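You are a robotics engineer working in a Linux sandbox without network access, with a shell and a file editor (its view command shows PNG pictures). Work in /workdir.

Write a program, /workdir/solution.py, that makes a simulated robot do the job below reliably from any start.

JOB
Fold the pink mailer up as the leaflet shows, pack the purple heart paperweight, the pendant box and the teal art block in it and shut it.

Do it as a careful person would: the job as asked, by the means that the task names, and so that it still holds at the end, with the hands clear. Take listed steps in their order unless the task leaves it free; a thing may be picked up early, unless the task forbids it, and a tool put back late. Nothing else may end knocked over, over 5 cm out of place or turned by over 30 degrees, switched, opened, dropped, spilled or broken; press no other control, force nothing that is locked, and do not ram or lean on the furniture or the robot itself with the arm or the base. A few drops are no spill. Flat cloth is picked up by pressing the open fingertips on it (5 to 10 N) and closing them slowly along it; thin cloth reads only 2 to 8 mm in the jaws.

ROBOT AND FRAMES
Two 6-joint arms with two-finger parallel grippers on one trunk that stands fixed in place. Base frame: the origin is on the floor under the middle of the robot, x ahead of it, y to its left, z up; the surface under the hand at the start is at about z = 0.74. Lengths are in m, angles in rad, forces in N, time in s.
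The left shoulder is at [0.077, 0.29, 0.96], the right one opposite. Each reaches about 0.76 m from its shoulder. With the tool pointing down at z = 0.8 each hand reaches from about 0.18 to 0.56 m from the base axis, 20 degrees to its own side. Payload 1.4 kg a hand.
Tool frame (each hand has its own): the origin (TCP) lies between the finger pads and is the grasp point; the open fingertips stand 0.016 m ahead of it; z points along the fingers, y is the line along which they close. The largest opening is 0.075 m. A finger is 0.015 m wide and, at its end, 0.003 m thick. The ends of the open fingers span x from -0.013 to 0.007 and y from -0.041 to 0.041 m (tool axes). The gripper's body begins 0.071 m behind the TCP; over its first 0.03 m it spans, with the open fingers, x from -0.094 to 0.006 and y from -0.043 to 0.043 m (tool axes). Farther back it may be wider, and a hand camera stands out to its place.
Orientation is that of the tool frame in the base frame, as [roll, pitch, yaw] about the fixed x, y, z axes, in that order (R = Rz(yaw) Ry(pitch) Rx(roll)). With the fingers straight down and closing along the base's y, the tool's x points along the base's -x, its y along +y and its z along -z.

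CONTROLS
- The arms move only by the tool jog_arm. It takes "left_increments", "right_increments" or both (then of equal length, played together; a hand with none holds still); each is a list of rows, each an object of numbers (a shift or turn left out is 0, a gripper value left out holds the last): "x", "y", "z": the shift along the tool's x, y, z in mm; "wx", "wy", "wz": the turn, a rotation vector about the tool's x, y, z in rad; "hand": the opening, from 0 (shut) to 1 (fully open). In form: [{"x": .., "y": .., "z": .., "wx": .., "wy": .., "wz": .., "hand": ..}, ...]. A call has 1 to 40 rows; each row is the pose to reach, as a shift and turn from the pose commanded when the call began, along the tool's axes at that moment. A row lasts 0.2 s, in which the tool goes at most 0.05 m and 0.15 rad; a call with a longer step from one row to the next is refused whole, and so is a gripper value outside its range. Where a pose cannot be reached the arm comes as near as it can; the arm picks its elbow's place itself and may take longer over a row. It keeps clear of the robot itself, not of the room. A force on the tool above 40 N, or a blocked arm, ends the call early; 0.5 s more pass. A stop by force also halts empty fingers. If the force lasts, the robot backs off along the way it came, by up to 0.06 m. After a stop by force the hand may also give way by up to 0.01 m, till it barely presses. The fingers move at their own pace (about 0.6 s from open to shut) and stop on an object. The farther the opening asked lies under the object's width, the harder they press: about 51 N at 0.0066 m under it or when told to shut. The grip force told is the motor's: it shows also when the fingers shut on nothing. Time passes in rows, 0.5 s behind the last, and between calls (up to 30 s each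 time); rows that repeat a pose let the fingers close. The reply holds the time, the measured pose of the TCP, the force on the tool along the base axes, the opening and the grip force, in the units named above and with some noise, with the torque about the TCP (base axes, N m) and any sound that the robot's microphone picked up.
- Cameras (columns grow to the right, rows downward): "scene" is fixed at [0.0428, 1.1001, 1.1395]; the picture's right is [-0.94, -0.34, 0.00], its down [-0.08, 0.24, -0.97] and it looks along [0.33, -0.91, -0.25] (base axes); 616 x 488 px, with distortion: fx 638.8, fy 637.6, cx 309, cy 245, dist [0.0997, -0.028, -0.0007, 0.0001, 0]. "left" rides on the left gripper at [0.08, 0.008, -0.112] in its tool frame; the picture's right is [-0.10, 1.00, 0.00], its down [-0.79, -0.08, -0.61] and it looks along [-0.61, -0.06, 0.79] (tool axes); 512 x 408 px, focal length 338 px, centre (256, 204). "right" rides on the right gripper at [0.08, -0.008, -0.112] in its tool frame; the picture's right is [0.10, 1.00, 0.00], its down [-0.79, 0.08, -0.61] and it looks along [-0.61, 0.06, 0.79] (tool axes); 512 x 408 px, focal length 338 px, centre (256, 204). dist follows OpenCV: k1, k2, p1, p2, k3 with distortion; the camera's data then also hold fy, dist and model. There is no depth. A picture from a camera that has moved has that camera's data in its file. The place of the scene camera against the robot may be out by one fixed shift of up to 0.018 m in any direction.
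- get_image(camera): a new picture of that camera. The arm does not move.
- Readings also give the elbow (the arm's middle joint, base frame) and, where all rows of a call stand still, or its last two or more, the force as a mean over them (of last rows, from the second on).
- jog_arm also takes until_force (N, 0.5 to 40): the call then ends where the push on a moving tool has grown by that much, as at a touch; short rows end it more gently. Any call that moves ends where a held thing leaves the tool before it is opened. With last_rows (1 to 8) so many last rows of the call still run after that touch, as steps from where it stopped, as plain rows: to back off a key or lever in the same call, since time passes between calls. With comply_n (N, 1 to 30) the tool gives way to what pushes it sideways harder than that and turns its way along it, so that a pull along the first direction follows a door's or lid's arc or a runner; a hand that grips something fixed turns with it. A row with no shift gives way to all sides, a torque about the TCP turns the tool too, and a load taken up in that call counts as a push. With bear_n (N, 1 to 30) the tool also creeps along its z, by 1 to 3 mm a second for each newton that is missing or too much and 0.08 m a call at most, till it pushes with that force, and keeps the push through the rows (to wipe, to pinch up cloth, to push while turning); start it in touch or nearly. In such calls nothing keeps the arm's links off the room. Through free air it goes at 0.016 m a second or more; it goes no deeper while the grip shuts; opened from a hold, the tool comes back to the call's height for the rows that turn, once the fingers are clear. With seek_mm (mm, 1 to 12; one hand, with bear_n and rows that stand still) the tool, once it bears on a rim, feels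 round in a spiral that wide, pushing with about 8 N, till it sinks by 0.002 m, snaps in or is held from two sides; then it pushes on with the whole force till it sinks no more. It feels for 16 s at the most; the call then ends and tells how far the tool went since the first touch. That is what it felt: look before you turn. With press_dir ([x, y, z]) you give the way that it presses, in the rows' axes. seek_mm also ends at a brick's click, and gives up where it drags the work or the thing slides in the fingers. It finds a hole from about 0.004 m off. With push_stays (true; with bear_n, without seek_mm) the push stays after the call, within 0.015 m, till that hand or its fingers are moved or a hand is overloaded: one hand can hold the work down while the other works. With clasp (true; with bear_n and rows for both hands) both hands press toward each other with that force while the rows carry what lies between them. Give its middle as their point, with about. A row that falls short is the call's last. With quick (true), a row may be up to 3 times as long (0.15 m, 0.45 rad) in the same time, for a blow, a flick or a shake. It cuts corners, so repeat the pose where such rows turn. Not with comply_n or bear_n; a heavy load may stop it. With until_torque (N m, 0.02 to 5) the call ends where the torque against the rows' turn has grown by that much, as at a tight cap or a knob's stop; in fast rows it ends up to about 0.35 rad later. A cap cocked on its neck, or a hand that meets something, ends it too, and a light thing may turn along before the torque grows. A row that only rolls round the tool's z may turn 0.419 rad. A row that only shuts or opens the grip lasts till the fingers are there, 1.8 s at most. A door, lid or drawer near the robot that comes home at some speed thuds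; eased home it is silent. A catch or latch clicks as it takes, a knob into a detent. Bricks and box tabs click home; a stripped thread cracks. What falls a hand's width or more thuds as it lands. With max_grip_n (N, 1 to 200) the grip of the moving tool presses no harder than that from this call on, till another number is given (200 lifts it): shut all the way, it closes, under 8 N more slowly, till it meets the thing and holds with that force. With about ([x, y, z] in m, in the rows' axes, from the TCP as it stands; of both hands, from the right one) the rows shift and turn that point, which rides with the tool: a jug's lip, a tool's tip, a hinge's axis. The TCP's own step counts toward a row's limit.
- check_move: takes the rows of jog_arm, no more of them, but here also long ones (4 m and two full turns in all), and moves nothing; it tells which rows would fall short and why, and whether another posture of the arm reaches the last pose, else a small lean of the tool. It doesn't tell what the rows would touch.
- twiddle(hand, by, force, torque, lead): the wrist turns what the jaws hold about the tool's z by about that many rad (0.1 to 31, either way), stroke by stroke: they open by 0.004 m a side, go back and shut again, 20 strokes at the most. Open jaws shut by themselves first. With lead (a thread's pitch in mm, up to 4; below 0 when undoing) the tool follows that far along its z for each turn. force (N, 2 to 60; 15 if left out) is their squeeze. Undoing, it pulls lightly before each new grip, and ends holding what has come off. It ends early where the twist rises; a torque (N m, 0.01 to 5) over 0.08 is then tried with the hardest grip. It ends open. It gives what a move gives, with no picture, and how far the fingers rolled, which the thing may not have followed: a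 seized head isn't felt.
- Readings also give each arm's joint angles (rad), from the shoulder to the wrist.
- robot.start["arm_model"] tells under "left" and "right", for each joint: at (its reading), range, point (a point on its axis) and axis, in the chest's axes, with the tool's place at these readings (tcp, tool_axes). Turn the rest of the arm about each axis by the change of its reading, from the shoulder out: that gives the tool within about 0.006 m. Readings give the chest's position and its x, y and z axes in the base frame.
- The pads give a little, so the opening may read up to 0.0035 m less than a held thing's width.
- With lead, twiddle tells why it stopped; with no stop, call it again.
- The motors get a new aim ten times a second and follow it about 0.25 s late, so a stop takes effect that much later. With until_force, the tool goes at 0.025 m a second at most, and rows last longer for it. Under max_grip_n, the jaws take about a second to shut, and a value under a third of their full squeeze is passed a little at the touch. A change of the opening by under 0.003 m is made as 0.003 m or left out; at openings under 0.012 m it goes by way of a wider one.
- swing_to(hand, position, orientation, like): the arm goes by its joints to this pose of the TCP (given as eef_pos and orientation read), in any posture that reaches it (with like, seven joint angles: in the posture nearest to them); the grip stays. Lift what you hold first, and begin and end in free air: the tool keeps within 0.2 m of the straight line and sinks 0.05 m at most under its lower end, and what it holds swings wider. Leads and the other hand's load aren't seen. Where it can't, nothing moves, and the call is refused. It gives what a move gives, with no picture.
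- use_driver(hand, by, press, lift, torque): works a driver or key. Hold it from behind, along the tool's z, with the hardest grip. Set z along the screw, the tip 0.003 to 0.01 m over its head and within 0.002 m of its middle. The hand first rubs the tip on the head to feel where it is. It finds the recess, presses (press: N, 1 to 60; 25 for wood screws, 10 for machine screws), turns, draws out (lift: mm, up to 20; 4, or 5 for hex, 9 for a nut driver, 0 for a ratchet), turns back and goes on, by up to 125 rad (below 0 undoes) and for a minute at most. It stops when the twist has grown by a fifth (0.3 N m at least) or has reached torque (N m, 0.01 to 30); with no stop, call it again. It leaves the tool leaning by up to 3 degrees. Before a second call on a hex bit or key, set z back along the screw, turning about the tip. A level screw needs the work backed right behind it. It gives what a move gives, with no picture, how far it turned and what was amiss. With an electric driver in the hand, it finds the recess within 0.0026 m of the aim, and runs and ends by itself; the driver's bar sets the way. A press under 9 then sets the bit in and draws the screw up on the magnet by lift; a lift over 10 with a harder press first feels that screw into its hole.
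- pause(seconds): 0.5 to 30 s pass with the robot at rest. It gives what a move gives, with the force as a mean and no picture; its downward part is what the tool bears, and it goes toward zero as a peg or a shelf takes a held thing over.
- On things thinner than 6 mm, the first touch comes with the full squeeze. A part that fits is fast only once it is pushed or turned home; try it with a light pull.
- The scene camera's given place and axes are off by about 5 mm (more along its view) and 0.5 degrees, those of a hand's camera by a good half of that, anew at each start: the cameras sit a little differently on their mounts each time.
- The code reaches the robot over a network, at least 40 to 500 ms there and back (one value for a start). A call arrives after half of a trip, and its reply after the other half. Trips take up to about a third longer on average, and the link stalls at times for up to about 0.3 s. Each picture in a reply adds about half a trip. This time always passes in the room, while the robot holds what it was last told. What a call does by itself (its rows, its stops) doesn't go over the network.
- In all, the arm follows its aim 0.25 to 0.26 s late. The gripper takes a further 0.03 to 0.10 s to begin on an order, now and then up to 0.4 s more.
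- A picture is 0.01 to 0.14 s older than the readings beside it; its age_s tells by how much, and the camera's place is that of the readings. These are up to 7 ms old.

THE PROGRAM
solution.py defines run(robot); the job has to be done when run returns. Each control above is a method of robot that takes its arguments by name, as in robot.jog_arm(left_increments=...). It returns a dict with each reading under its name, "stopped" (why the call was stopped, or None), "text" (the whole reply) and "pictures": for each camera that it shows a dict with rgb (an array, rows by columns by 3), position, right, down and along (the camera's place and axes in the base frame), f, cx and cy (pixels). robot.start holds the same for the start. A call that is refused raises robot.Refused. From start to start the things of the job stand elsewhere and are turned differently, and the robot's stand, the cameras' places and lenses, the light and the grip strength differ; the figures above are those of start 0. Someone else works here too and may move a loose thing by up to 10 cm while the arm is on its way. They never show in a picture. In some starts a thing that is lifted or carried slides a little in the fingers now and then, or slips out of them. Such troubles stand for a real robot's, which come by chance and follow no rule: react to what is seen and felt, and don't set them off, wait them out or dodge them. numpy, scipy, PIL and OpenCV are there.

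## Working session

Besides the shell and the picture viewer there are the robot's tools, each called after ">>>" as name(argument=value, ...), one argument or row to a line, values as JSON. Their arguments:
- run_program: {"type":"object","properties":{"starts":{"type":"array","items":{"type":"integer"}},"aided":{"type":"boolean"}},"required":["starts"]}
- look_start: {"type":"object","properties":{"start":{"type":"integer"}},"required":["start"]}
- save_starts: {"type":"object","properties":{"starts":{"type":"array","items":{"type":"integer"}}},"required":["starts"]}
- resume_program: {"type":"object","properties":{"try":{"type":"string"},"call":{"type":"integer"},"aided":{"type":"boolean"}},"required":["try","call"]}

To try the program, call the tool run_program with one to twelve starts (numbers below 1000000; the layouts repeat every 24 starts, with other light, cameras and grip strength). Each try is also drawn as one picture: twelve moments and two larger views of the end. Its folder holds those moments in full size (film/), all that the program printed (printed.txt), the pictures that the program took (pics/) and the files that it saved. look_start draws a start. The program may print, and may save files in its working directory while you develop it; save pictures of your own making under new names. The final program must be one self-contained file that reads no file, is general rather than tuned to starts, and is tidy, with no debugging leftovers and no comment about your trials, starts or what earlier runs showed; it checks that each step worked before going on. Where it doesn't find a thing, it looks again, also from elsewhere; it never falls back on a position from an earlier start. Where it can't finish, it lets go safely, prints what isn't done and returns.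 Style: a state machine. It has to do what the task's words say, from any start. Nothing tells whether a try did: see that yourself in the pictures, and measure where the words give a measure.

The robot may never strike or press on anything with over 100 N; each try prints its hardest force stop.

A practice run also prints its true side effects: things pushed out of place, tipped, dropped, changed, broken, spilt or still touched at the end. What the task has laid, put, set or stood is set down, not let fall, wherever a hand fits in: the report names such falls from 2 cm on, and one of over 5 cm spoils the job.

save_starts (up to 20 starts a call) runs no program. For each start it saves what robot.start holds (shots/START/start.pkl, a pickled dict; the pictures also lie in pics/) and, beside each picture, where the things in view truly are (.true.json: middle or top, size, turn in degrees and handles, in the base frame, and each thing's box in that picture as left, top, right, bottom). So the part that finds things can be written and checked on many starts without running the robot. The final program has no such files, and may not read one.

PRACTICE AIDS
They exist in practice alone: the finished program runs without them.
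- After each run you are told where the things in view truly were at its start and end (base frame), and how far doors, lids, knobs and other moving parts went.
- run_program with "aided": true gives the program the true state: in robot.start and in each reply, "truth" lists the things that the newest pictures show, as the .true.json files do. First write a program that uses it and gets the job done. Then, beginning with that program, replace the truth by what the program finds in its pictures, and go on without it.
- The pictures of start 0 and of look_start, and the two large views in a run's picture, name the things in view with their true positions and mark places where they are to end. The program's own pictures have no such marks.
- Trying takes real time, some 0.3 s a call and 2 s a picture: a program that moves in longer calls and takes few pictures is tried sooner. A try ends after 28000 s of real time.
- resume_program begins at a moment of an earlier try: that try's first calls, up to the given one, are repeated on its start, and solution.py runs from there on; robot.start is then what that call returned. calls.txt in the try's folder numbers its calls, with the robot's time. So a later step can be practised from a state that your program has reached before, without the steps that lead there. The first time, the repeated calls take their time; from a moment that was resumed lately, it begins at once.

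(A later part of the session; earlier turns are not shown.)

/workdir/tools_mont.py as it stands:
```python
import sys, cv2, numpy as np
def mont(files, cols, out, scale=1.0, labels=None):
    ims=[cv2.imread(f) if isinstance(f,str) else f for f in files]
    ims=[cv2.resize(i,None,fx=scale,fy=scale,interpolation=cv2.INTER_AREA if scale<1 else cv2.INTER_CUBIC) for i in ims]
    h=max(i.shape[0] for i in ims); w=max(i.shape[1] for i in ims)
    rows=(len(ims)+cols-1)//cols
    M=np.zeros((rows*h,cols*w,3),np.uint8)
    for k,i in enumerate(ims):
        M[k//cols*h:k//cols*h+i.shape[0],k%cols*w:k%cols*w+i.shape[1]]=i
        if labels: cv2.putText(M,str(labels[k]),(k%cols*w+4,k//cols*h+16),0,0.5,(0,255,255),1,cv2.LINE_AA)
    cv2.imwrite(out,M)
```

View /workdir/tmp/a.png

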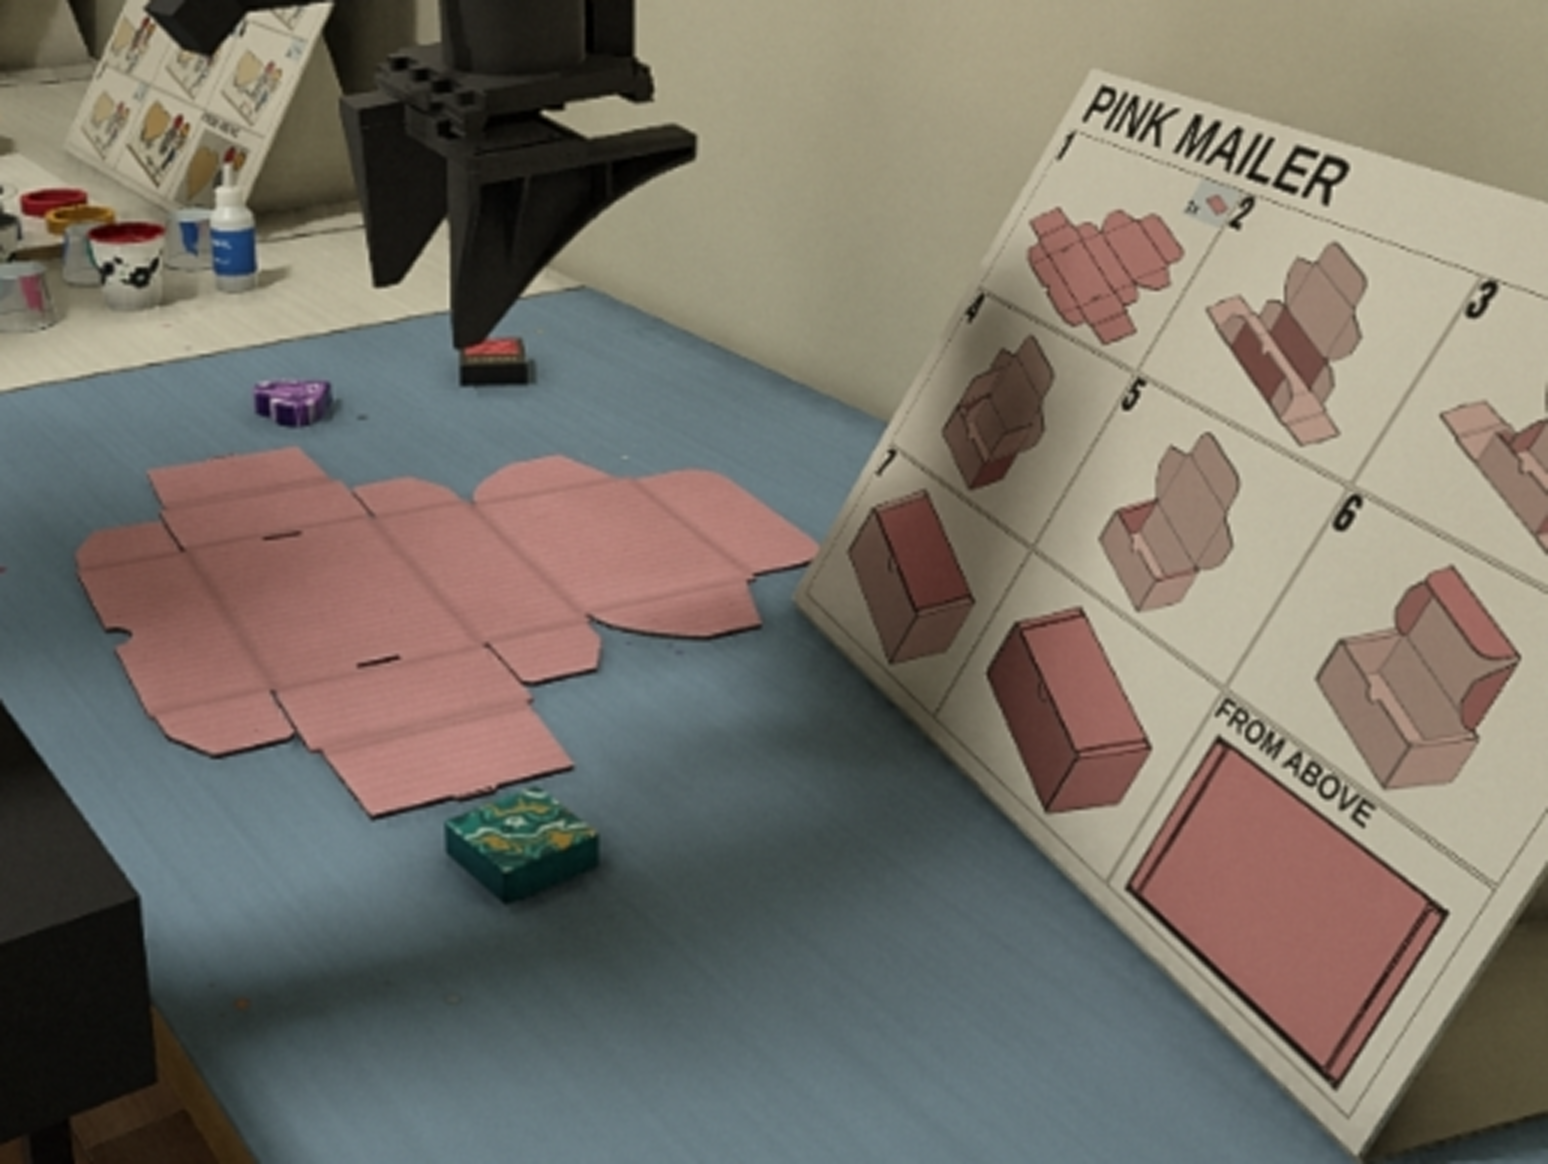

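```bash
cd /workdir; python3 -c "
import json,glob,numpy as np
P={}
for i in range(24):
    T={}
    for f in glob.glob(f'shots/{i}/pics/*.true.json'):
        for t in json.load(open(f))['things']: T[t['name']]=t
    m=T['pink mailer']; c=np.array(m['centre']); a=np.radians(m['yaw'])
    R=np.array([[np.cos(a),-np.sin(a),0],[np.sin(a),np.cos(a),0],[0,0,1]])
    for n,t in T.items():
        if n.startswith('pink mailer '):
            d=P.setdefault(n,{})
            for k in ['centre','pivot','top']:
                if k in t: d.setdefault(k,[]).append(R.T@(np.array(t[k])-c))
            if 'handles' in t: d.setdefault('handles',[]).append(R.T@(np.array(t['handles'][0])-c))
            if 'axis' in t: d.setdefault('axis',[]).append(R.T@(np.array(t['axis']))/1000)
            d['so']=t.get('shut_open') or t.get('size')
for n,d in sorted(P.items()):
    print(n[12:],d['so'],{k:(np.round(np.mean(v,0)*1000,1).tolist(),len(v)) for k,v in d.items() if k!='so'})
"
python3 -c "
from tools_mont import *
mont([f'shots/{i}/pics/000_{c}.png' for i in [1,5,14,19,23,12] for c in ['right','left']],4,'tmp/m1.png',0.9,[f'{i}{c}' for i in [1,5,14,19,23,12] for c in 'RL'])"
```

```text
back wall [90.0, 0.0] {'centre': ([-0.0, 80.5, 0.0], 17), 'pivot': ([-0.0, 51.5, 0.0], 17), 'axis': ([1.0, 0.0, 0.0], 17)}
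front wall [90.0, 0.0] {'centre': ([0.2, -80.3, 0.0], 21), 'pivot': ([0.2, -51.5, 0.0], 21), 'axis': ([-1.0, -0.0, 0.0], 21)}
inside [0.132, 0.076] {'top': ([0.1, 4.0, 2.0], 24)}
left back ear [90.0, 0.0] {'centre': ([-107.2, 79.2, 0.0], 11), 'pivot': ([-84.7, 81.3, 0.0], 11), 'handles': ([-124.4, 75.4, 0.0], 11), 'axis': ([0.0, 1.0, 0.0], 11)}
left front ear [90.0, 0.0] {'centre': ([-107.3, -79.3, 0.0], 21), 'pivot': ([-84.8, -81.4, 0.0], 21), 'handles': ([-124.1, -75.4, 0.0], 21), 'axis': ([-0.0, 1.0, 0.0], 21)}
left inner wall [90.0, 0.0] {'centre': ([-181.3, -0.2, 0.0], 16), 'pivot': ([-153.1, -0.1, 0.0], 16), 'handles': ([-202.0, -0.1, 0.0], 16), 'axis': ([-0.0, 1.0, 0.0], 16)}
left lid wing [90.0, 0.0] {'centre': ([-97.6, 160.2, 0.0], 4), 'pivot': ([-76.2, 158.1, 0.0], 4), 'handles': ([-117.2, 170.3, 0.0], 4), 'axis': ([0.0, 1.0, 0.0], 4)}
left outer wall [90.0, 0.0] {'centre': ([-117.3, -0.1, 0.0], 21), 'pivot': ([-88.2, -0.2, 0.0], 21), 'axis': ([-0.0, 1.0, 0.0], 21)}
left wall top [90.0, 0.0] {'centre': ([-149.8, 0.0, 0.0], 18), 'pivot': ([-146.2, -0.1, 0.0], 18), 'axis': ([-0.0, 1.0, 0.0], 18)}
lid [90.0, 0.0] {'centre': ([1.4, 160.1, 0.0], 1), 'pivot': ([0.6, 109.3, 0.0], 1), 'axis': ([1.0, -0.0, 0.0], 1)}
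right back ear [90.0, 0.0] {'centre': ([107.4, 79.3, 0.0], 18), 'pivot': ([84.9, 81.4, 0.0], 18), 'handles': ([124.6, 75.4, 0.0], 18), 'axis': ([0.0, -1.0, 0.0], 18)}
right front ear [90.0, 0.0] {'centre': ([107.5, -79.0, 0.0], 22), 'pivot': ([85.1, -81.3, 0.0], 22), 'handles': ([124.4, -75.0, 0.0], 22), 'axis': ([0.0, -1.0, 0.0], 22)}
right inner wall [90.0, 0.0] {'centre': ([181.4, 0.1, 0.0], 22), 'pivot': ([153.2, 0.1, 0.0], 22), 'handles': ([202.2, 0.1, 0.0], 22), 'axis': ([0.0, -1.0, 0.0], 22)}
right lid wing [90.0, 0.0] {'centre': ([98.8, 159.4, 0.0], 4), 'pivot': ([77.9, 157.4, 0.0], 4), 'handles': ([118.9, 169.2, 0.0], 4), 'axis': ([-0.0, -1.0, 0.0], 4)}
right outer wall [90.0, 0.0] {'centre': ([117.6, 0.2, 0.0], 23), 'pivot': ([88.4, 0.0, 0.0], 23), 'axis': ([0.0, -1.0, 0.0], 23)}
right wall top [90.0, 0.0] {'centre': ([150.0, 0.2, 0.0], 23), 'pivot': ([146.5, 0.1, 0.0], 23), 'axis': ([0.0, -1.0, 0.0], 23)}
tuck flap [90.0, 0.0] {'centre': ([2.2, 234.7, 0.0], 1), 'pivot': ([1.1, 209.2, 0.0], 1), 'handles': ([1.9, 252.7, 0.0], 1), 'axis': ([1.0, -0.0, 0.0], 1)}
```

View /workdir/tmp/m1.png

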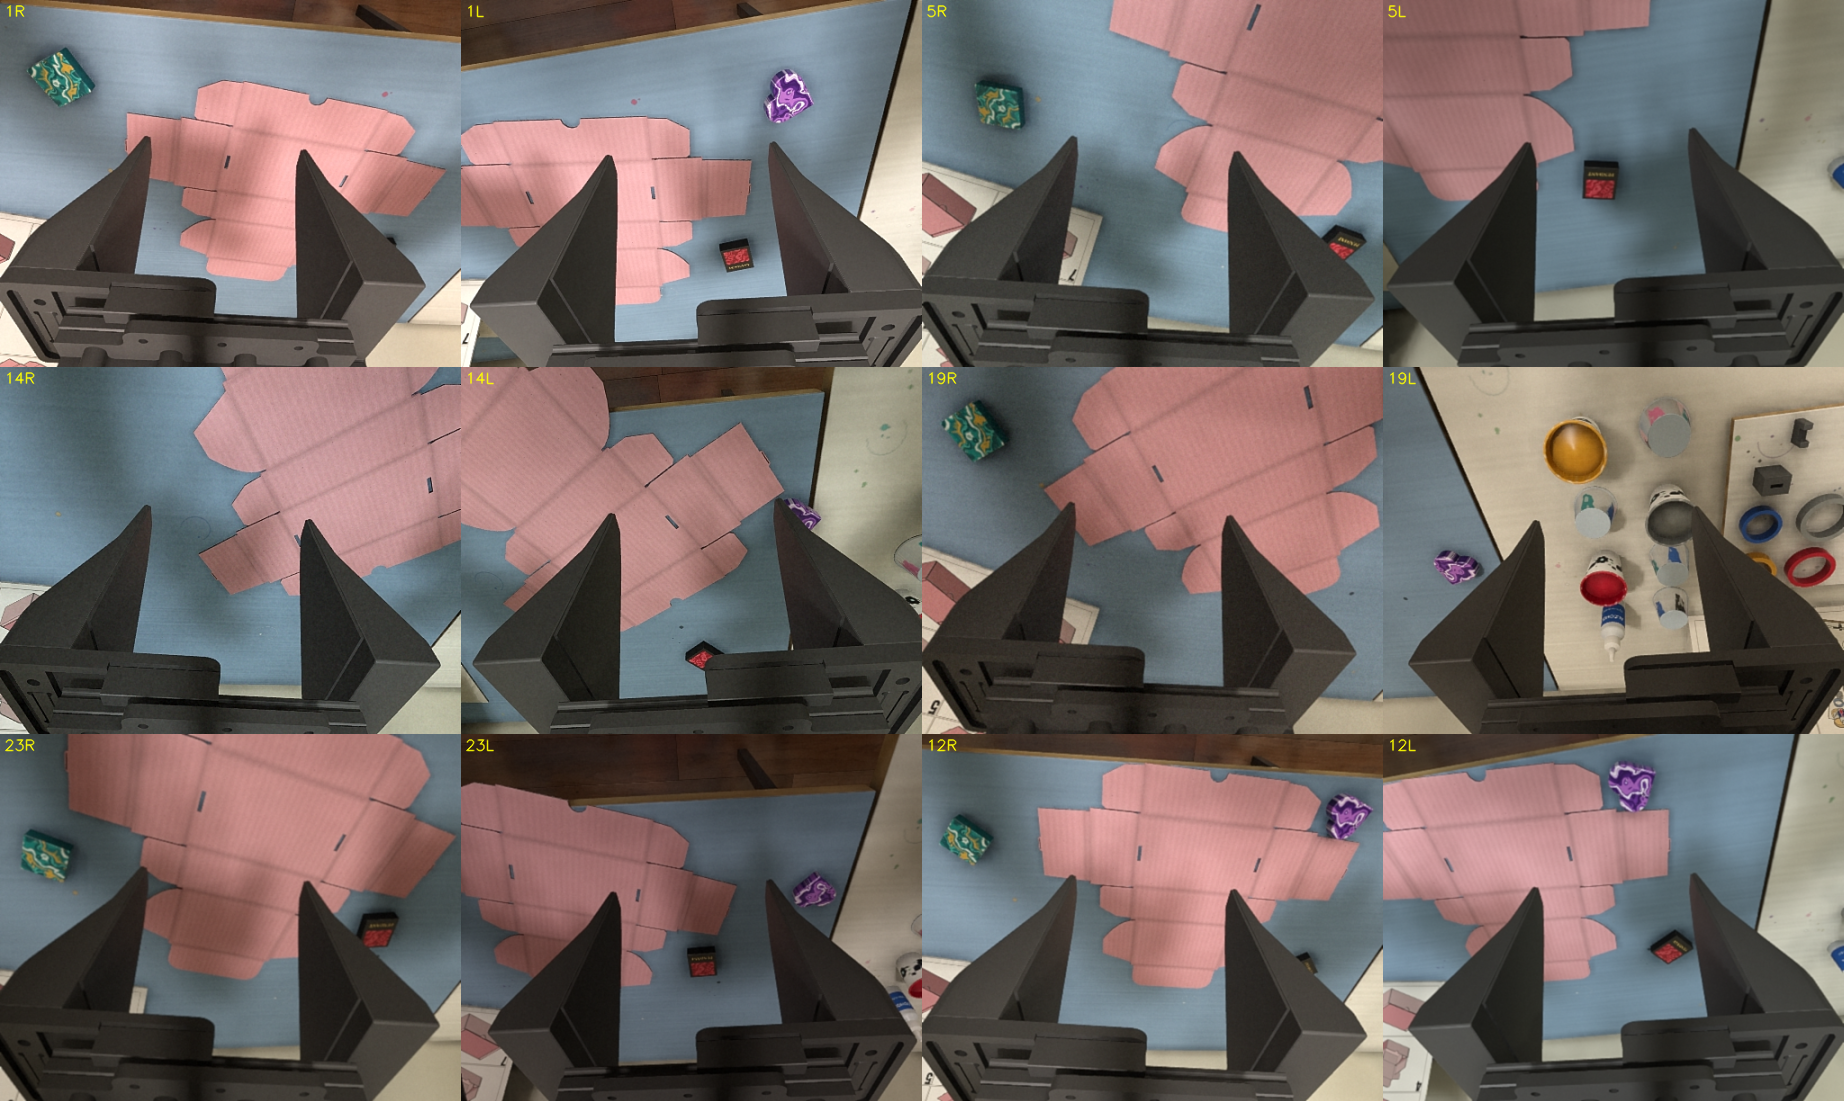

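```bash
cd /workdir; which gcc g++ cc clang; python3 -c "import matplotlib" ; python3 -m pip list 2>/dev/null | head -40
cat > solution.py <<'E'
import numpy as np, time, pickle
from scipy.spatial.transform import Rotation as Rot
def show(r):
    print({k:v for k,v in r.items() if k not in('pictures','text','truth','arm_model')}); print(r['text']); print(list(r.get('pictures',{})), len(r.get('truth',[])) if 'truth' in r else None); print('-----')
def run(robot):
    print([a for a in dir(robot) if not a.startswith('_')])
    print(robot.start.get('truth'))
    t=time.time()
    r=robot.jog_arm(left_increments=[{'x':0}]); show(r); print(time.time()-t); t=time.time()
    r=robot.jog_arm(left_increments=[{'z':20},{'z':40}]); show(r); print(time.time()-t); t=time.time()
    r=robot.pause(seconds=2); show(r); print(time.time()-t); t=time.time()
    r=robot.jog_arm(left_increments=[{'z':-20},{'z':-40}]); show(r); print(time.time()-t); t=time.time()
    r=robot.check_move(left_increments=[{'x':-500}]); show(r); print(time.time()-t); t=time.time()
    r=robot.check_move(left_increments=[{'x':-50}]); show(r); print(time.time()-t); t=time.time()
    r=robot.get_image(camera='left'); show(r); print(time.time()-t); t=time.time()
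    print(r.get('truth'))
    r=robot.jog_arm(right_increments=[{'y':-40*k,'x':-10*k,'z':-10*k} for k in range(1,5)]); show(r); print(time.time()-t); t=time.time()
    r=robot.get_image(camera='right'); print(time.time()-t); t=time.time()
    r=robot.get_image(camera='scene'); print(time.time()-t); t=time.time()
E
```

```text
which: no gcc in (/usr/local/sbin:/usr/local/bin:/usr/sbin:/usr/bin:/sbin:/bin)
which: no g++ in (/usr/local/sbin:/usr/local/bin:/usr/sbin:/usr/bin:/sbin:/bin)
which: no cc in (/usr/local/sbin:/usr/local/bin:/usr/sbin:/usr/bin:/sbin:/bin)
which: no clang in (/usr/local/sbin:/usr/local/bin:/usr/sbin:/usr/bin:/sbin:/bin)
Traceback (most recent call last):
  File "<string>", line 1, in <module>
    import matplotlib
ModuleNotFoundError: No module named 'matplotlib'
```

>>> run_program(
  starts=[4],
  aided=true,
)

```text
start 4: the program ran to its end; ended at 10 s after 10 calls; force stops 0; side effects: none; picture: runs/003_start4/film.png
truly, at the start (base frame, m): pink mailer middle [0.383, -0.062, 0.741], turned -97.0 degrees; purple heart paperweight middle [0.485, 0.204, 0.748], turned 97.0 degrees; pink mailer inside top [0.387, -0.062, 0.743], turned -97.0 degrees; pendant box middle [0.628, 0.203, 0.748], turned -27.0 degrees; teal art block middle [0.348, -0.322, 0.748], turned -87.0 degrees; pink mailer right wall top middle [0.364, -0.21, 0.741], turned to -0.0 degrees (shut 90.0, open 0.0); pink mailer right inner wall middle [0.36, -0.241, 0.741], turned to -0.0 degrees (shut 90.0, open 0.0); pink mailer right outer wall middle [0.368, -0.178, 0.741], turned to -0.0 degrees (shut 90.0, open 0.0); gold paste cup middle [0.31, 0.49, 0.768], turned -40.0 degrees; pink mailer right back ear middle [0.448, -0.178,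 0.741], turned to 0.0 degrees (shut 90.0, open 0.0); pink mailer right front ear middle [0.291, -0.158, 0.741], turned to -0.0 degrees (shut 90.0, open 0.0); small riser cup middle [0.31, 0.575, 0.76], turned -90.0 degrees; small riser cup middle [0.393, 0.49, 0.76], turned -20.0 degrees; pink mailer right lid wing middle [0.529, -0.179, 0.741], turned to 0.0 degrees (shut 90.0, open 0.0); pink mailer back wall middle [0.463, -0.072, 0.741], turned to -0.0 degrees (shut 90.0, open 0.0); silver paste cup middle [0.393, 0.575, 0.768], turned 10.0 degrees
truly, at the end (base frame, m): pink mailer middle [0.383, -0.062, 0.741], turned -97.0 degrees; purple heart paperweight middle [0.485, 0.204, 0.748], turned 97.0 degrees; pink mailer inside top [0.387, -0.062, 0.743], turned -97.0 degrees; pendant box middle [0.628, 0.203, 0.748], turned -27.0 degrees; teal art block middle [0.348, -0.322, 0.748], turned -87.0 degrees; gold paste cup middle [0.31, 0.49, 0.768], turned -40.0 degrees; small riser cup middle [0.31, 0.575, 0.76], turned -90.0 degrees; small riser cup middle [0.393, 0.49, 0.76], turned -20.0 degrees; mailer leaflet middle [0.625, -0.426, 0.873], turned -103.0 degrees; silver paste cup middle [0.393, 0.575, 0.768], turned 10.0 degrees; pink mailer right inner wall middle [0.36, -0.241, 0.741], turned to -0.0 degrees (shut 90.0, open 0.0); red paste cup middle [0.476, 0.49, 0.768], turned -90.0 degrees; pink mailer right wall top middle [0.364, -0.21, 0.741], turned to -0.0 degrees (shut 90.0, open 0.0); pink mailer right back ear middle [0.448, -0.178, 0.741], turned to 0.0 degrees (shut 90.0, open 0.0); small riser cup middle [0.476, 0.575, 0.76], turned 50.0 degrees; pink mailer right outer wall middle [0.368, -0.178, 0.741], turned to -0.0 degrees (shut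 90.0, open 0.0)
truly, parts that move: pink mailer right wall top turns from 90 (shut) to 0 (open) degrees: -0 at the start, -0 to -0 on the way, -0 at the end; pink mailer right inner wall turns from 90 (shut) to 0 (open) degrees: -0 at the start, -0 to -0 on the way, -0 at the end; pink mailer right outer wall turns from 90 (shut) to 0 (open) degrees: -0 at the start, -0 to -0 on the way, -0 at the end; pink mailer right back ear turns from 90 (shut) to 0 (open) degrees: 0 at the start, 0 to 0 on the way, 0 at the end; pink mailer right front ear turns from 90 (shut) to 0 (open) degrees: -0 at the start, -0 to -0 on the way, -0 at the end; pink mailer right lid wing turns from 90 (shut) to 0 (open) degrees: 0 at the start, 0 to 0 on the way, 0 at the end; pink mailer back wall turns from 90 (shut) to 0 (open) degrees: -0 at the start, -0 to -0 on the way, -0 at the end
: [0.052, 0.052, 0.04], 'yaw': -90.0, 'tilt': 0, 'foot_top_z': [0.74, 0.78]}, {'name': 'small riser cup', 'centre': [0.393, 0.49, 0.76], 'size': [0.052, 0.052, 0.04], 'yaw': -20.0, 'tilt': 0, 'foot_top_z': [0.74, 0.78]}, {'name': 'pink mailer right lid wing', 'centre': [0.529, -0.179, 0.741], 'handles': [[0.536, -0.2, 0.741]], 'moves': 'turns', 'axis': [-0.99, 0.13, 0.0], 'pivot': [0.529, -0.158, 0.741], 'now': 0.0, 'shut_open': [90.0, 0.0]}, {'name': 'pink mailer back wall', 'centre': [0.463, -0.072, 0.741], 'moves': 'turns', 'axis': [-0.13, -0.99, 0.0], 'pivot': [0.434, -0.068, 0.741], 'now': -0.0, 'shut_open': [90.0, 0.0]}, {'name': 'silver paste cup', 'centre': [0.393, 0.575, 0.768], 'size': [0.055, 0.055, 0.057], 'yaw': 10.0, 'tilt': 0, 'foot_top_z': [0.74, 0.797]}]
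{'stopped': None, 'clock': 9.0, 'left_eef_pos': [0.2674, 0.4561, 0.9851], 'left_orientation': [3.133, -0.002, -3.135], 'left_force': [0.7, -0.5, -0.8], 'left_wrist_torque': [0.0, 0.0, 0.02], 'left_finger_gap': 0.0749, 'left_finger_force': 0.0, 'left_joint angles': [-0.553, 0.087, 0.0, 1.714, 1.337, 1.578, -0.545], 'left_elbow': [0.0968, 0.323, 1.223], 'right_eef_pos': [0.4097, -0.3805, 0.9918], 'right_orientation': [-3.142, -0.003, -3.141], 'right_force': [-2.3, 0.4, -1.2], 'right_wrist_torque': [-0.02, 0.01, -0.05], 'right_finger_gap': 0.0749, 'right_finger_force': 0.1, 'right_joint angles': [-0.201, 0.534, 0.0, 1.098, 1.513, 1.571, -0.201], 'right_elbow': [0.2109, -0.3309, 1.1869], "right joints allow a turn about the tool's z of": [2.269, -1.92], 'chest position': [-0.0, 0.0, 0.96], 'chest axes': [[1.0, 0.0, 0.0], [0.0, 1.0, 0.0], [0.0, 0.0, 1.0]]}
clock: 9.0
left_eef_pos: [0.2674, 0.4561, 0.9851]
left_orientation: [3.133, -0.002, -3.135]
left_force: [0.7, -0.5, -0.8]
left_wrist_torque: [0.0, 0.0, 0.02]
left_finger_gap: 0.0749
left_finger_force: 0.0
left_joint angles: [-0.553, 0.087, 0.0, 1.714, 1.337, 1.578, -0.545]
left_elbow: [0.0968, 0.323, 1.223]
right_eef_pos: [0.4097, -0.3805, 0.9918]
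right_orientation: [-3.142, -0.003, -3.141]
right_force: [-2.3, 0.4, -1.2]
right_wrist_torque: [-0.02, 0.01, -0.05]
right_finger_gap: 0.0749
right_finger_force: 0.1
right_joint angles: [-0.201, 0.534, 0.0, 1.098, 1.513, 1.571, -0.201]
right_elbow: [0.2109, -0.3309, 1.1869]
right joints allow a turn about the tool's z of: [2.269, -1.92]
chest position: [-0.0, 0.0, 0.96]
chest axes: [[1.0, 0.0, 0.0], [0.0, 1.0, 0.0], [0.0, 0.0, 1.0]]
[] 16
-----
0.7815401554107666
0.5159475803375244
0.734323263168335
```

```bash
cd /workdir; ls -R runs | head -50; cat runs/003_start4/calls.txt; cut -c1-260 runs/003_start4/printed.txt | grep -v -e '^right_' -e '^chest' -e elbow -e "^{'stopped"| head -120
```

```text
runs:
003_start4

runs/003_start4:
calls.txt
film
film.png
pics
printed.txt
solution.py

runs/003_start4/film:
00_0s.png
01_0s.png
02_6s.png
03_6s.png
04_6s.png
05_6s.png
06_10s.png
07_10s.png
08_10s.png
09_10s.png
10_10s.png
11_10s.png

runs/003_start4/pics:
000_left.json
000_left.png
000_right.json
000_right.png
000_scene.json
000_scene.png
008_left.json
008_left.png
010_right.json
010_right.png
011_scene.json
011_scene.png
1 0.9 s jog_arm
2 2.1 s jog_arm
3 4.9 s pause
4 6.2 s jog_arm
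5 6.6 s check_move
6 6.9 s check_move
7 7.3 s get_image
8 9.0 s jog_arm
9 9.3 s get_image
10 9.8 s get_image
['Refused', 'start']
[{'name': 'pink mailer', 'centre': [0.383, -0.062, 0.741], 'size': [0.176, 0.103, 0.003], 'yaw': -97.0, 'tilt': 0, 'foot_top_z': [0.74, 0.743]}, {'name': 'purple heart paperweight', 'centre': [0.485, 0.204, 0.748], 'size': [0.055, 0.05, 0.016], 'yaw': 97.0, 't
clock: 0.9
left_eef_pos: [0.2673, 0.4553, 0.9866]
left_orientation: [3.133, -0.002, -3.137]
left_force: [-0.2, 0.1, 0.7]
left_mean force: [-0.46, -0.1, -0.15]
left_wrist_torque: [0.01, 0.01, 0.04]
left_finger_gap: 0.0749
left_finger_force: 0.0
left_joint angles: [-0.55, 0.086, 0.0, 1.71, 1.342, 1.578, -0.545]
left joints allow a turn about the tool's z of: [1.571, -2.793]
[] 16
-----
0.46995091438293457
clock: 2.1
left_eef_pos: [0.2669, 0.4558, 0.9483]
left_orientation: [3.133, -0.002, -3.135]
left_force: [0.1, 0.3, 0.2]
left_wrist_torque: [0.03, 0.02, 0.01]
left_finger_gap: 0.0749
left_finger_force: 0.1
left_joint angles: [-0.552, 0.094, 0.0, 1.854, 1.19, 1.578, -0.546]
left joints allow a turn about the tool's z of: [1.571, -2.793]
[] 16
-----
0.6180310249328613
clock: 4.9
left_eef_pos: [0.2667, 0.4557, 0.9482]
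left_orientation: [3.135, -0.002, -3.135]
left_force: [-0.3, -0.4, 0.8]
left_mean force: [0.04, 0.07, 0.5]
left_wrist_torque: [-0.02, 0.03, -0.01]
left_finger_gap: 0.0749
left_finger_force: 0.0
left_joint angles: [-0.552, 0.094, 0.0, 1.855, 1.19, 1.578, -0.546]
[] 16
-----
1.1432080268859863
clock: 6.2
left_eef_pos: [0.2672, 0.456, 0.985]
left_orientation: [3.135, -0.002, -3.135]
left_force: [-0.3, -0.4, 0.5]
left_wrist_torque: [0.04, -0.04, 0.0]
left_finger_gap: 0.0749
left_finger_force: 0.0
left_joint angles: [-0.553, 0.087, 0.0, 1.714, 1.339, 1.578, -0.545]
left joints allow a turn about the tool's z of: [1.571, -2.793]
[] 16
-----
0.5791752338409424
left hand would fall short: row 1 (row 1: joint 4 at its end (1 is at the shoulder); short by 0.358 m and 0.0 rad; no clear posture reaches the last pose from here)
[] 16
-----
0.5364642143249512
every row is in reach
[] 16
-----
0.18744206428527832
taken
['left'] 16
-----
0.48112058639526367
[{'name': 'pink mailer', 'centre': [0.383, -0.062, 0.741], 'size': [0.176, 0.103, 0.003], 'yaw': -97.0, 'tilt': 0, 'foot_top_z': [0.74, 0.743]}, {'name': 'purple heart paperweight', 'centre': [0.485, 0.204, 0.748], 'size': [0.055, 0.05, 0.016], 'yaw': 97.0, 't
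clock: 9.0
left_eef_pos: [0.2674, 0.4561, 0.9851]
left_orientation: [3.133, -0.002, -3.135]
left_force: [0.7, -0.5, -0.8]
left_wrist_torque: [0.0, 0.0, 0.02]
left_finger_gap: 0.0749
left_finger_force: 0.0
left_joint angles: [-0.553, 0.087, 0.0, 1.714, 1.337, 1.578, -0.545]
right joints allow a turn about the tool's z of: [2.269, -1.92]
[] 16
-----
0.7815401554107666
0.5159475803375244
0.734323263168335
```

View /workdir/runs/003_start4/film.png

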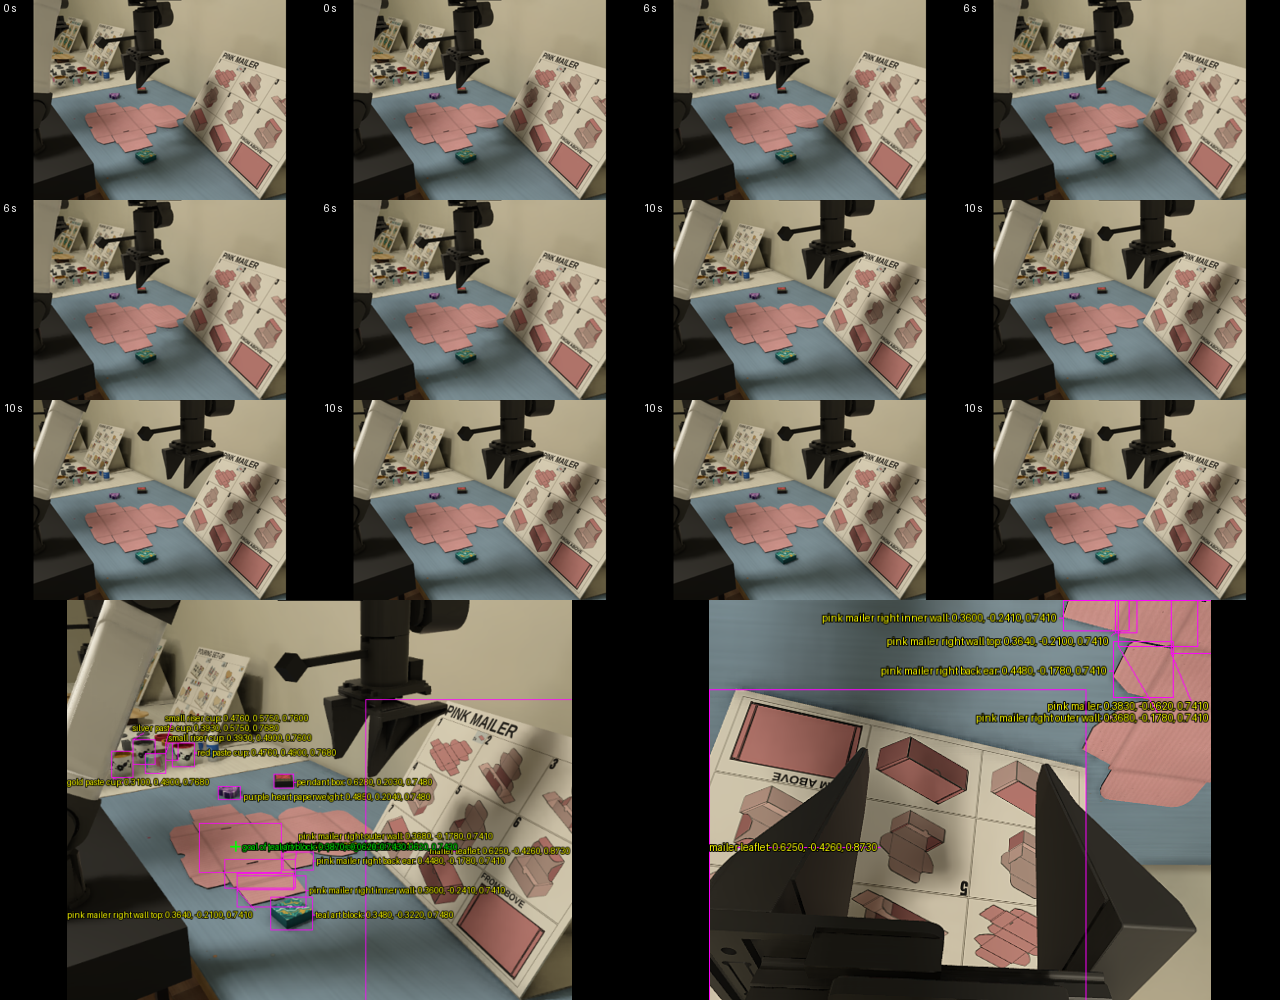

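```bash
cd /workdir; mkdir -p src
cat > src/kin.py <<'E'
import numpy as np
import cv2
from scipy.spatial.transform import Rotation as Rot
from scipy.optimize import least_squares

DEG = np.pi / 180
SIDES = ('left', 'right')


def unit(v):
    v = np.asarray(v, float)
    return v / np.linalg.norm(v)


def rot(vec):
    return cv2.Rodrigues(np.asarray(vec, float))[0]


def rotvec(R):
    return Rot.from_matrix(R).as_rotvec()


def pose(R=np.eye(3), p=(0, 0, 0)):
    T = np.eye(4)
    T[:3, :3] = R
    T[:3, 3] = p
    return T


def inv(T):
    return pose(T[:3, :3].T, -T[:3, :3].T @ T[:3, 3])


def apply(T, pts):
    return np.asarray(pts, float) @ T[:3, :3].T + T[:3, 3]


def hinge(point, axis, angle):
    R = rot(np.asarray(axis, float) * angle)
    return pose(R, np.asarray(point, float) - R @ point)


def blend(A, B, s):
    R = A[:3, :3] @ rot(s * rotvec(A[:3, :3].T @ B[:3, :3]))
    return pose(R, A[:3, 3] + s * (B[:3, 3] - A[:3, 3]))


def read_pose(reply, side):
    R = Rot.from_euler('xyz', reply[side + '_orientation']).as_matrix()
    return pose(R, reply[side + '_eef_pos'])


class Chain:
    """Kinematics of one arm in the base frame."""
    USED = [0, 1, 3, 4, 5, 6]

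    def __init__(self, start, side):
        m = start['arm_model'][side]
        chest = pose(np.array(start['chest axes']).T, start['chest position'])
        self.at = np.array(m['at'])[self.USED]
        self.range = np.array(m['range'])[self.USED]
        self.point = apply(chest, np.array(m['point'])[self.USED])
        self.axis = np.array([unit(chest[:3, :3] @ m['axis'][i]) for i in self.USED])
        axes = Rot.from_matrix(np.array(m['tool_axes']).T).as_matrix()
        self.tool = chest @ pose(axes, m['tcp'])

    def frames(self, q):
        """The tool's pose and the joints' points and axes."""
        T, points, axes = np.eye(4), [], []
        for p, a, d in zip(self.point, self.axis, q - self.at):
            points.append(T[:3, :3] @ p + T[:3, 3])
            axes.append(T[:3, :3] @ a)
            T = T @ hinge(p, a, d)
        return T @ self.tool, np.array(points), np.array(axes)

    def fk(self, q):
        return self.frames(q)[0]

    def jacobian(self, q):
        T, points, axes = self.frames(q)
        return T, np.vstack([np.cross(axes, T[:3, 3] - points).T, axes.T])

    def ik(self, goal, q):
        """Joints nearest to the goal, and what is left of the way (m, rad)."""
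        q = np.array(q, float)
        weight = np.array([1, 1, 1, .2, .2, .2])
        for _ in range(40):
            T, J = self.jacobian(q)
            e = np.r_[goal[:3, 3] - T[:3, 3], rotvec(goal[:3, :3] @ T[:3, :3].T)]
            if np.abs(e).max() < 2e-5:
                break
            J = J * weight[:, None]
            step = np.linalg.solve(J.T @ J + 1e-5 * np.eye(6), J.T @ (e * weight))
            new = np.clip(q + step * min(1, .4 / np.abs(step).max()), *self.range.T)
            if np.abs(new - q).max() < 1e-6:
                break
            q = new
        return q, np.linalg.norm(e[:3]), np.linalg.norm(e[3:])
E
cat > src/dev0.py <<'E'
import pickle
class Log:
    def __init__(self, robot):
        self.r = robot; self.start = robot.start; self.Refused = robot.Refused; self.log = [('start', {}, robot.start)]
    def __getattr__(self, name):
        def call(**k):
            r = getattr(self.r, name)(**k); self.log.append((name, k, r)); return r
        return call
    def save(self):
        pickle.dump(self.log, open('log.pkl', 'wb'))
E
cat > src/exp_cal.py <<'E'
def look_pose(cam_pos, target, roll, side):
    # tool pose with camera at cam_pos looking at target; roll = direction of picture's down, from +x
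    s = 1 if side == 'left' else -1
    C = np.array([[-.1 * s, 1, 0], [-.79, -.08 * s, -.61], [-.61, -.06 * s, .79]]).T
    C = Rot.from_matrix(C).as_matrix()
    along = unit(np.array(target) - cam_pos)
    d = np.array([np.cos(roll), np.sin(roll), 0]); down = unit(d - along * (d @ along))
    Rc = np.array([np.cross(down, along), down, along]).T
    return pose(Rc, cam_pos) @ inv(pose(C, [.08, .008 * s, -.112]))

def run(robot):
    robot = Log(robot)
    rng = np.random.default_rng(1)
    m = [t for t in robot.start['truth'] if t['name'] == 'pink mailer'][0]
    c = np.array(m['centre'])
    ch = {s: Chain(robot.start, s) for s in SIDES}
    DOWN = np.diag([-1., 1, -1])
    def swing(s, T):
        return robot.swing_to(hand=s, position=T[:3, 3].tolist(), orientation=Rot.from_matrix(T[:3, :3]).as_euler('xyz').tolist())
    park = {s: pose(DOWN, [.27, .38 * g, .98]) for s, g in zip(SIDES, (1, -1))}
    try:
        for s in SIDES: swing(s, park[s])
        for s in SIDES:
            n = 0
            while n < 24:
                tgt = c + [rng.uniform(0, .12), rng.uniform(-.06, .06), 0]
                cam = c + [rng.uniform(-.25, .08), rng.uniform(-.22, .22), rng.uniform(.2, .38)]
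                T = look_pose(cam, tgt, rng.uniform(-1.9, 1.9), s)
                q, ep, er = ch[s].ik(T, ch[s].at)
                if ep > 1e-3 or er > 1e-2 or T[2, 3] < .83 or T[2, 2] > -.5 or T[0, 3] > .5 or (T[0,3]>.42 and T[1,3]<-.18): continue
                if (q - ch[s].range[:, 0]).min() < .05 or (ch[s].range[:, 1] - q).min() < .05: continue
                try: r = swing(s, T)
                except robot.Refused as e:
                    print('refused', e); continue
                robot.log[-1][1]['T'] = T
                robot.get_image(camera=s); n += 1
                if n % 6 == 1: robot.get_image(camera='scene')
            swing(s, park[s])
    finally:
        robot.save()
E
cat src/kin.py src/dev0.py src/exp_cal.py > solution.py
```

```text
(no output)
```

>>> run_program(
  starts=[3],
  aided=true,
)

```text
start 3: the program ran to its end; ended at 85 s after 109 calls; force stops 0; side effects: none; picture: runs/004_start3/film.png
truly, at the start (base frame, m): pink mailer middle [0.361, 0.044, 0.741], turned -92.0 degrees; purple heart paperweight middle [0.343, 0.293, 0.748], turned 135.0 degrees; pink mailer inside top [0.365, 0.044, 0.743], turned -92.0 degrees; pendant box middle [0.487, 0.288, 0.748], turned 123.0 degrees; teal art block middle [0.431, -0.193, 0.748], turned 40.0 degrees; pink mailer right front ear middle [0.279, -0.061, 0.741], turned to -0.0 degrees (shut 90.0, open 0.0); pink mailer right outer wall middle [0.357, -0.074, 0.741], turned to -0.0 degrees (shut 90.0, open 0.0); pink mailer right wall top middle [0.356, -0.106, 0.741], turned to -0.0 degrees (shut 90.0, open 0.0); pink mailer front wall middle [0.281, 0.046, 0.741], turned to 0.0 degrees (shut 90.0, open 0.0); pink mailer right inner wall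 middle [0.355, -0.138, 0.741], turned to -0.0 degrees (shut 90.0, open 0.0); pink mailer left inner wall middle [0.367, 0.225, 0.741], turned to -0.0 degrees (shut 90.0, open 0.0); pink mailer right back ear middle [0.437, -0.066, 0.741], turned to 0.0 degrees (shut 90.0, open 0.0); pink mailer left wall top middle [0.366, 0.193, 0.741], turned to -0.0 degrees (shut 90.0, open 0.0); pink mailer left outer wall middle [0.365, 0.161, 0.741], turned to -0.0 degrees (shut 90.0, open 0.0); pink mailer left front ear middle [0.285, 0.154, 0.741], turned to -0.0 degrees (shut 90.0, open 0.0); pink mailer back wall middle [0.442, 0.041, 0.741], turned to -0.0 degrees (shut 90.0, open 0.0)
truly, at the end (base frame, m): pink mailer middle [0.361, 0.044, 0.741], turned -92.0 degrees; purple heart paperweight middle [0.343, 0.293, 0.748], turned 135.0 degrees; pink mailer inside top [0.365, 0.044, 0.743], turned -92.0 degrees; pendant box middle [0.487, 0.288, 0.748], turned 123.0 degrees; teal art block middle [0.431, -0.193, 0.748], turned 40.0 degrees; gold paste cup middle [0.36, 0.49, 0.768], turned -40.0 degrees; small riser cup middle [0.443, 0.49, 0.76], turned -20.0 degrees; small riser cup middle [0.36, 0.575, 0.76], turned -90.0 degrees; pink mailer left inner wall middle [0.367, 0.225, 0.741], turned to -0.0 degrees (shut 90.0, open 0.0); pink mailer left wall top middle [0.366, 0.193, 0.741], turned to -0.0 degrees (shut 90.0, open 0.0); silver paste cup middle [0.443, 0.575, 0.768], turned 10.0 degrees; pink mailer left front ear middle [0.285, 0.154, 0.741], turned to -0.0 degrees (shut 90.0, open 0.0); pink mailer left outer wall middle [0.365, 0.161, 0.741], turned to -0.0 degrees (shut 90.0, open 0.0); red paste cup middle [0.526, 0.49, 0.768], turned -90.0 degrees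; pink mailer right inner wall middle [0.355, -0.138, 0.741], turned to -0.0 degrees (shut 90.0, open 0.0); pink mailer right wall top middle [0.356, -0.106, 0.741], turned to -0.0 degrees (shut 90.0, open 0.0)
truly, parts that move: pink mailer right front ear turns from 90 (shut) to 0 (open) degrees: -0 at the start, -0 to -0 on the way, -0 at the end; pink mailer right outer wall turns from 90 (shut) to 0 (open) degrees: -0 at the start, -0 to -0 on the way, -0 at the end; pink mailer right wall top turns from 90 (shut) to 0 (open) degrees: -0 at the start, -0 to -0 on the way, -0 at the end; pink mailer front wall turns from 90 (shut) to 0 (open) degrees: 0 at the start, 0 to 0 on the way, 0 at the end; pink mailer right inner wall turns from 90 (shut) to 0 (open) degrees: -0 at the start, -0 to -0 on the way, -0 at the end; pink mailer left inner wall turns from 90 (shut) to 0 (open) degrees: -0 at the start, -0 to -0 on the way, -0 at the end; pink mailer right back ear turns from 90 (shut) to 0 (open) degrees: 0 at the start, 0 to 0 on the way, 0 at the end; pink mailer left wall top turns from 90 (shut) to 0 (open) degrees: -0 at the start, -0 to -0 on the way, -0 at the end
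refused it found no way there; nothing moved
```

```bash
cd /workdir; ls runs/004_start3; cat > tools_log.py <<'E'
import pickle, glob, numpy as np, cv2, sys
from tools_mont import mont
def load(n):
    d=sorted(glob.glob(f'/workdir/runs/{int(n):03d}_*'))[0]
    return pickle.load(open(d+'/log.pkl','rb'))
def pics(log,cams=('left','right','scene')):
    return [(i,c,p,r) for i,(n,k,r) in enumerate(log) if isinstance(r,dict) for c,p in r.get('pictures',{}).items() if c in cams]
def bgr(p): return np.ascontiguousarray(p['rgb'][...,::-1])
E
python3 -c "
from tools_log import *
L=load(4); P=pics(L,('left','right'))[2::2][:20]
mont([bgr(p[2]) for p in P],5,'tmp/m1.png',.7,[f'{p[0]}{p[1]}' for p in P])
exec(open('src/kin.py').read())
ch={s:Chain(L[0][2],s) for s in SIDES}
for n,k,r in L[3:40]:
    if n=='swing_to' and 'T' in k:
        s=k['hand']; T=read_pose(r,s); q=np.array(r[s+'_joint angles'])[Chain.USED]; F=ch[s].fk(q)
        qc=ch[s].ik(k['T'],q)[0]
        print(np.round((F[:3,3]-T[:3,3])*1e3,1), np.round(rotvec(F[:3,:3]@T[:3,:3].T)/DEG,2),'| cmd',np.round((T[:3,3]-k['T'][:3,3])*1e3,1), np.round(q-qc,3), r[s+'_force'])
"
```

```text
calls.txt
film
film.png
log.pkl
pics
printed.txt
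solution.py
[-0.2 -0.1  0.2] [ 0.05  0.04 -0.04] | cmd [0.3 0.9 0.3] [-0.001  0.001 -0.003  0.004  0.003 -0.003] [1.4, 0.2, -0.3]
[-0.1 -0.  -0.3] [0.09 0.11 0.07] | cmd [ 0.5 -0.5  0.4] [-0.002  0.002 -0.005  0.002 -0.005 -0.002] [-0.5, 2.2, 0.0]
[-0.5 -0.2 -0.2] [-0.    0.08 -0.04] | cmd [-0.4  0.1 -2. ] [ 0.002  0.004  0.002 -0.001  0.002  0.001] [1.0, -0.7, -0.8]
[-0.1 -0.1 -0.5] [ 0.08 -0.03 -0.01] | cmd [ 0.1  0.9 -1.9] [-0.001  0.005 -0.003  0.002  0.009  0.001] [1.1, -0.4, -0.5]
[ 0.3  0.1 -0.1] [-0.02  0.04 -0.01] | cmd [-0.1 -0.5 -1.2] [-0.     0.001  0.003 -0.006 -0.001  0.001] [-0.1, -0.4, -1.1]
[0.2 0.  0.3] [-0.03 -0.05  0.02] | cmd [-0.2 -0.1  0.9] [-0.     0.001 -0.006  0.007 -0.002 -0.002] [0.0, 0.8, 0.2]
[-0.5 -0.6 -0.2] [ 0.01  0.07 -0.06] | cmd [ 0.2 -0.3 -1.4] [ 0.004  0.003 -0.004  0.008  0.007 -0.006] [0.9, 0.1, -0.9]
[ 0.1 -0.7  0.4] [ 0.   -0.07 -0.15] | cmd [-0.3 -0.5 -0.7] [ 0.001  0.    -0.001 -0.002 -0.004 -0.001] [0.0, 1.3, -1.0]
[-0.2  0.  -0. ] [0.04 0.07 0.05] | cmd [ 0.3  0.8 -0.3] [ 0.     0.     0.001 -0.001  0.004 -0.005] [0.7, 0.2, -0.2]
[ 0.2  0.6 -0.3] [ 0.12  0.03 -0.06] | cmd [-0.8 -0.1  0.5] [-0.    -0.003  0.004 -0.001 -0.002 -0.003] [-1.1, 1.9, -0.6]
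[0.2 0.1 0.3] [-0.02 -0.01  0.01] | cmd [-0.3  0.4  0.7] [ 0.001 -0.004 -0.001  0.004  0.007  0.006] [-0.6, -0.8, 0.3]
[-0.1 -0.4 -0.1] [ 0.02 -0.01 -0.08] | cmd [ 0.  -2.2 -1.6] [ 0.002 -0.003  0.004 -0.017 -0.004  0.001] [-0.9, 1.0, -0.4]
[0.4 0.2 0.1] [0.05 0.07 0.11] | cmd [ 0.2  0.1 -1. ] [-0.001 -0.     0.005 -0.008  0.002  0.003] [1.0, -0.1, -0.2]
[-0.2 -0.4  0.1] [-0.03  0.06 -0.03] | cmd [ 1.1 -0.6  1.3] [ 0.    -0.005 -0.001 -0.003  0.003 -0.001] [0.1, 0.5, -1.1]
[-0.1 -0.5  0.1] [ 0.02 -0.04 -0.12] | cmd [0.5 0.2 0.8] [ 0.001 -0.002 -0.    -0.003  0.005  0.007] [-1.5, 0.6, -0.7]
[-0.1  0.5 -0.3] [0.12 0.08 0.06] | cmd [-0.5 -0.8 -1.4] [ 0.     0.006 -0.001  0.001 -0.004  0.005] [0.8, -1.6, -0.3]
[ 0.3 -0.1  0. ] [ 0.07 -0.04 -0.02] | cmd [ 0.9 -0.1 -1.4] [ 0.005  0.001  0.004 -0.009  0.008 -0.003] [1.4, 0.4, -0.5]
```

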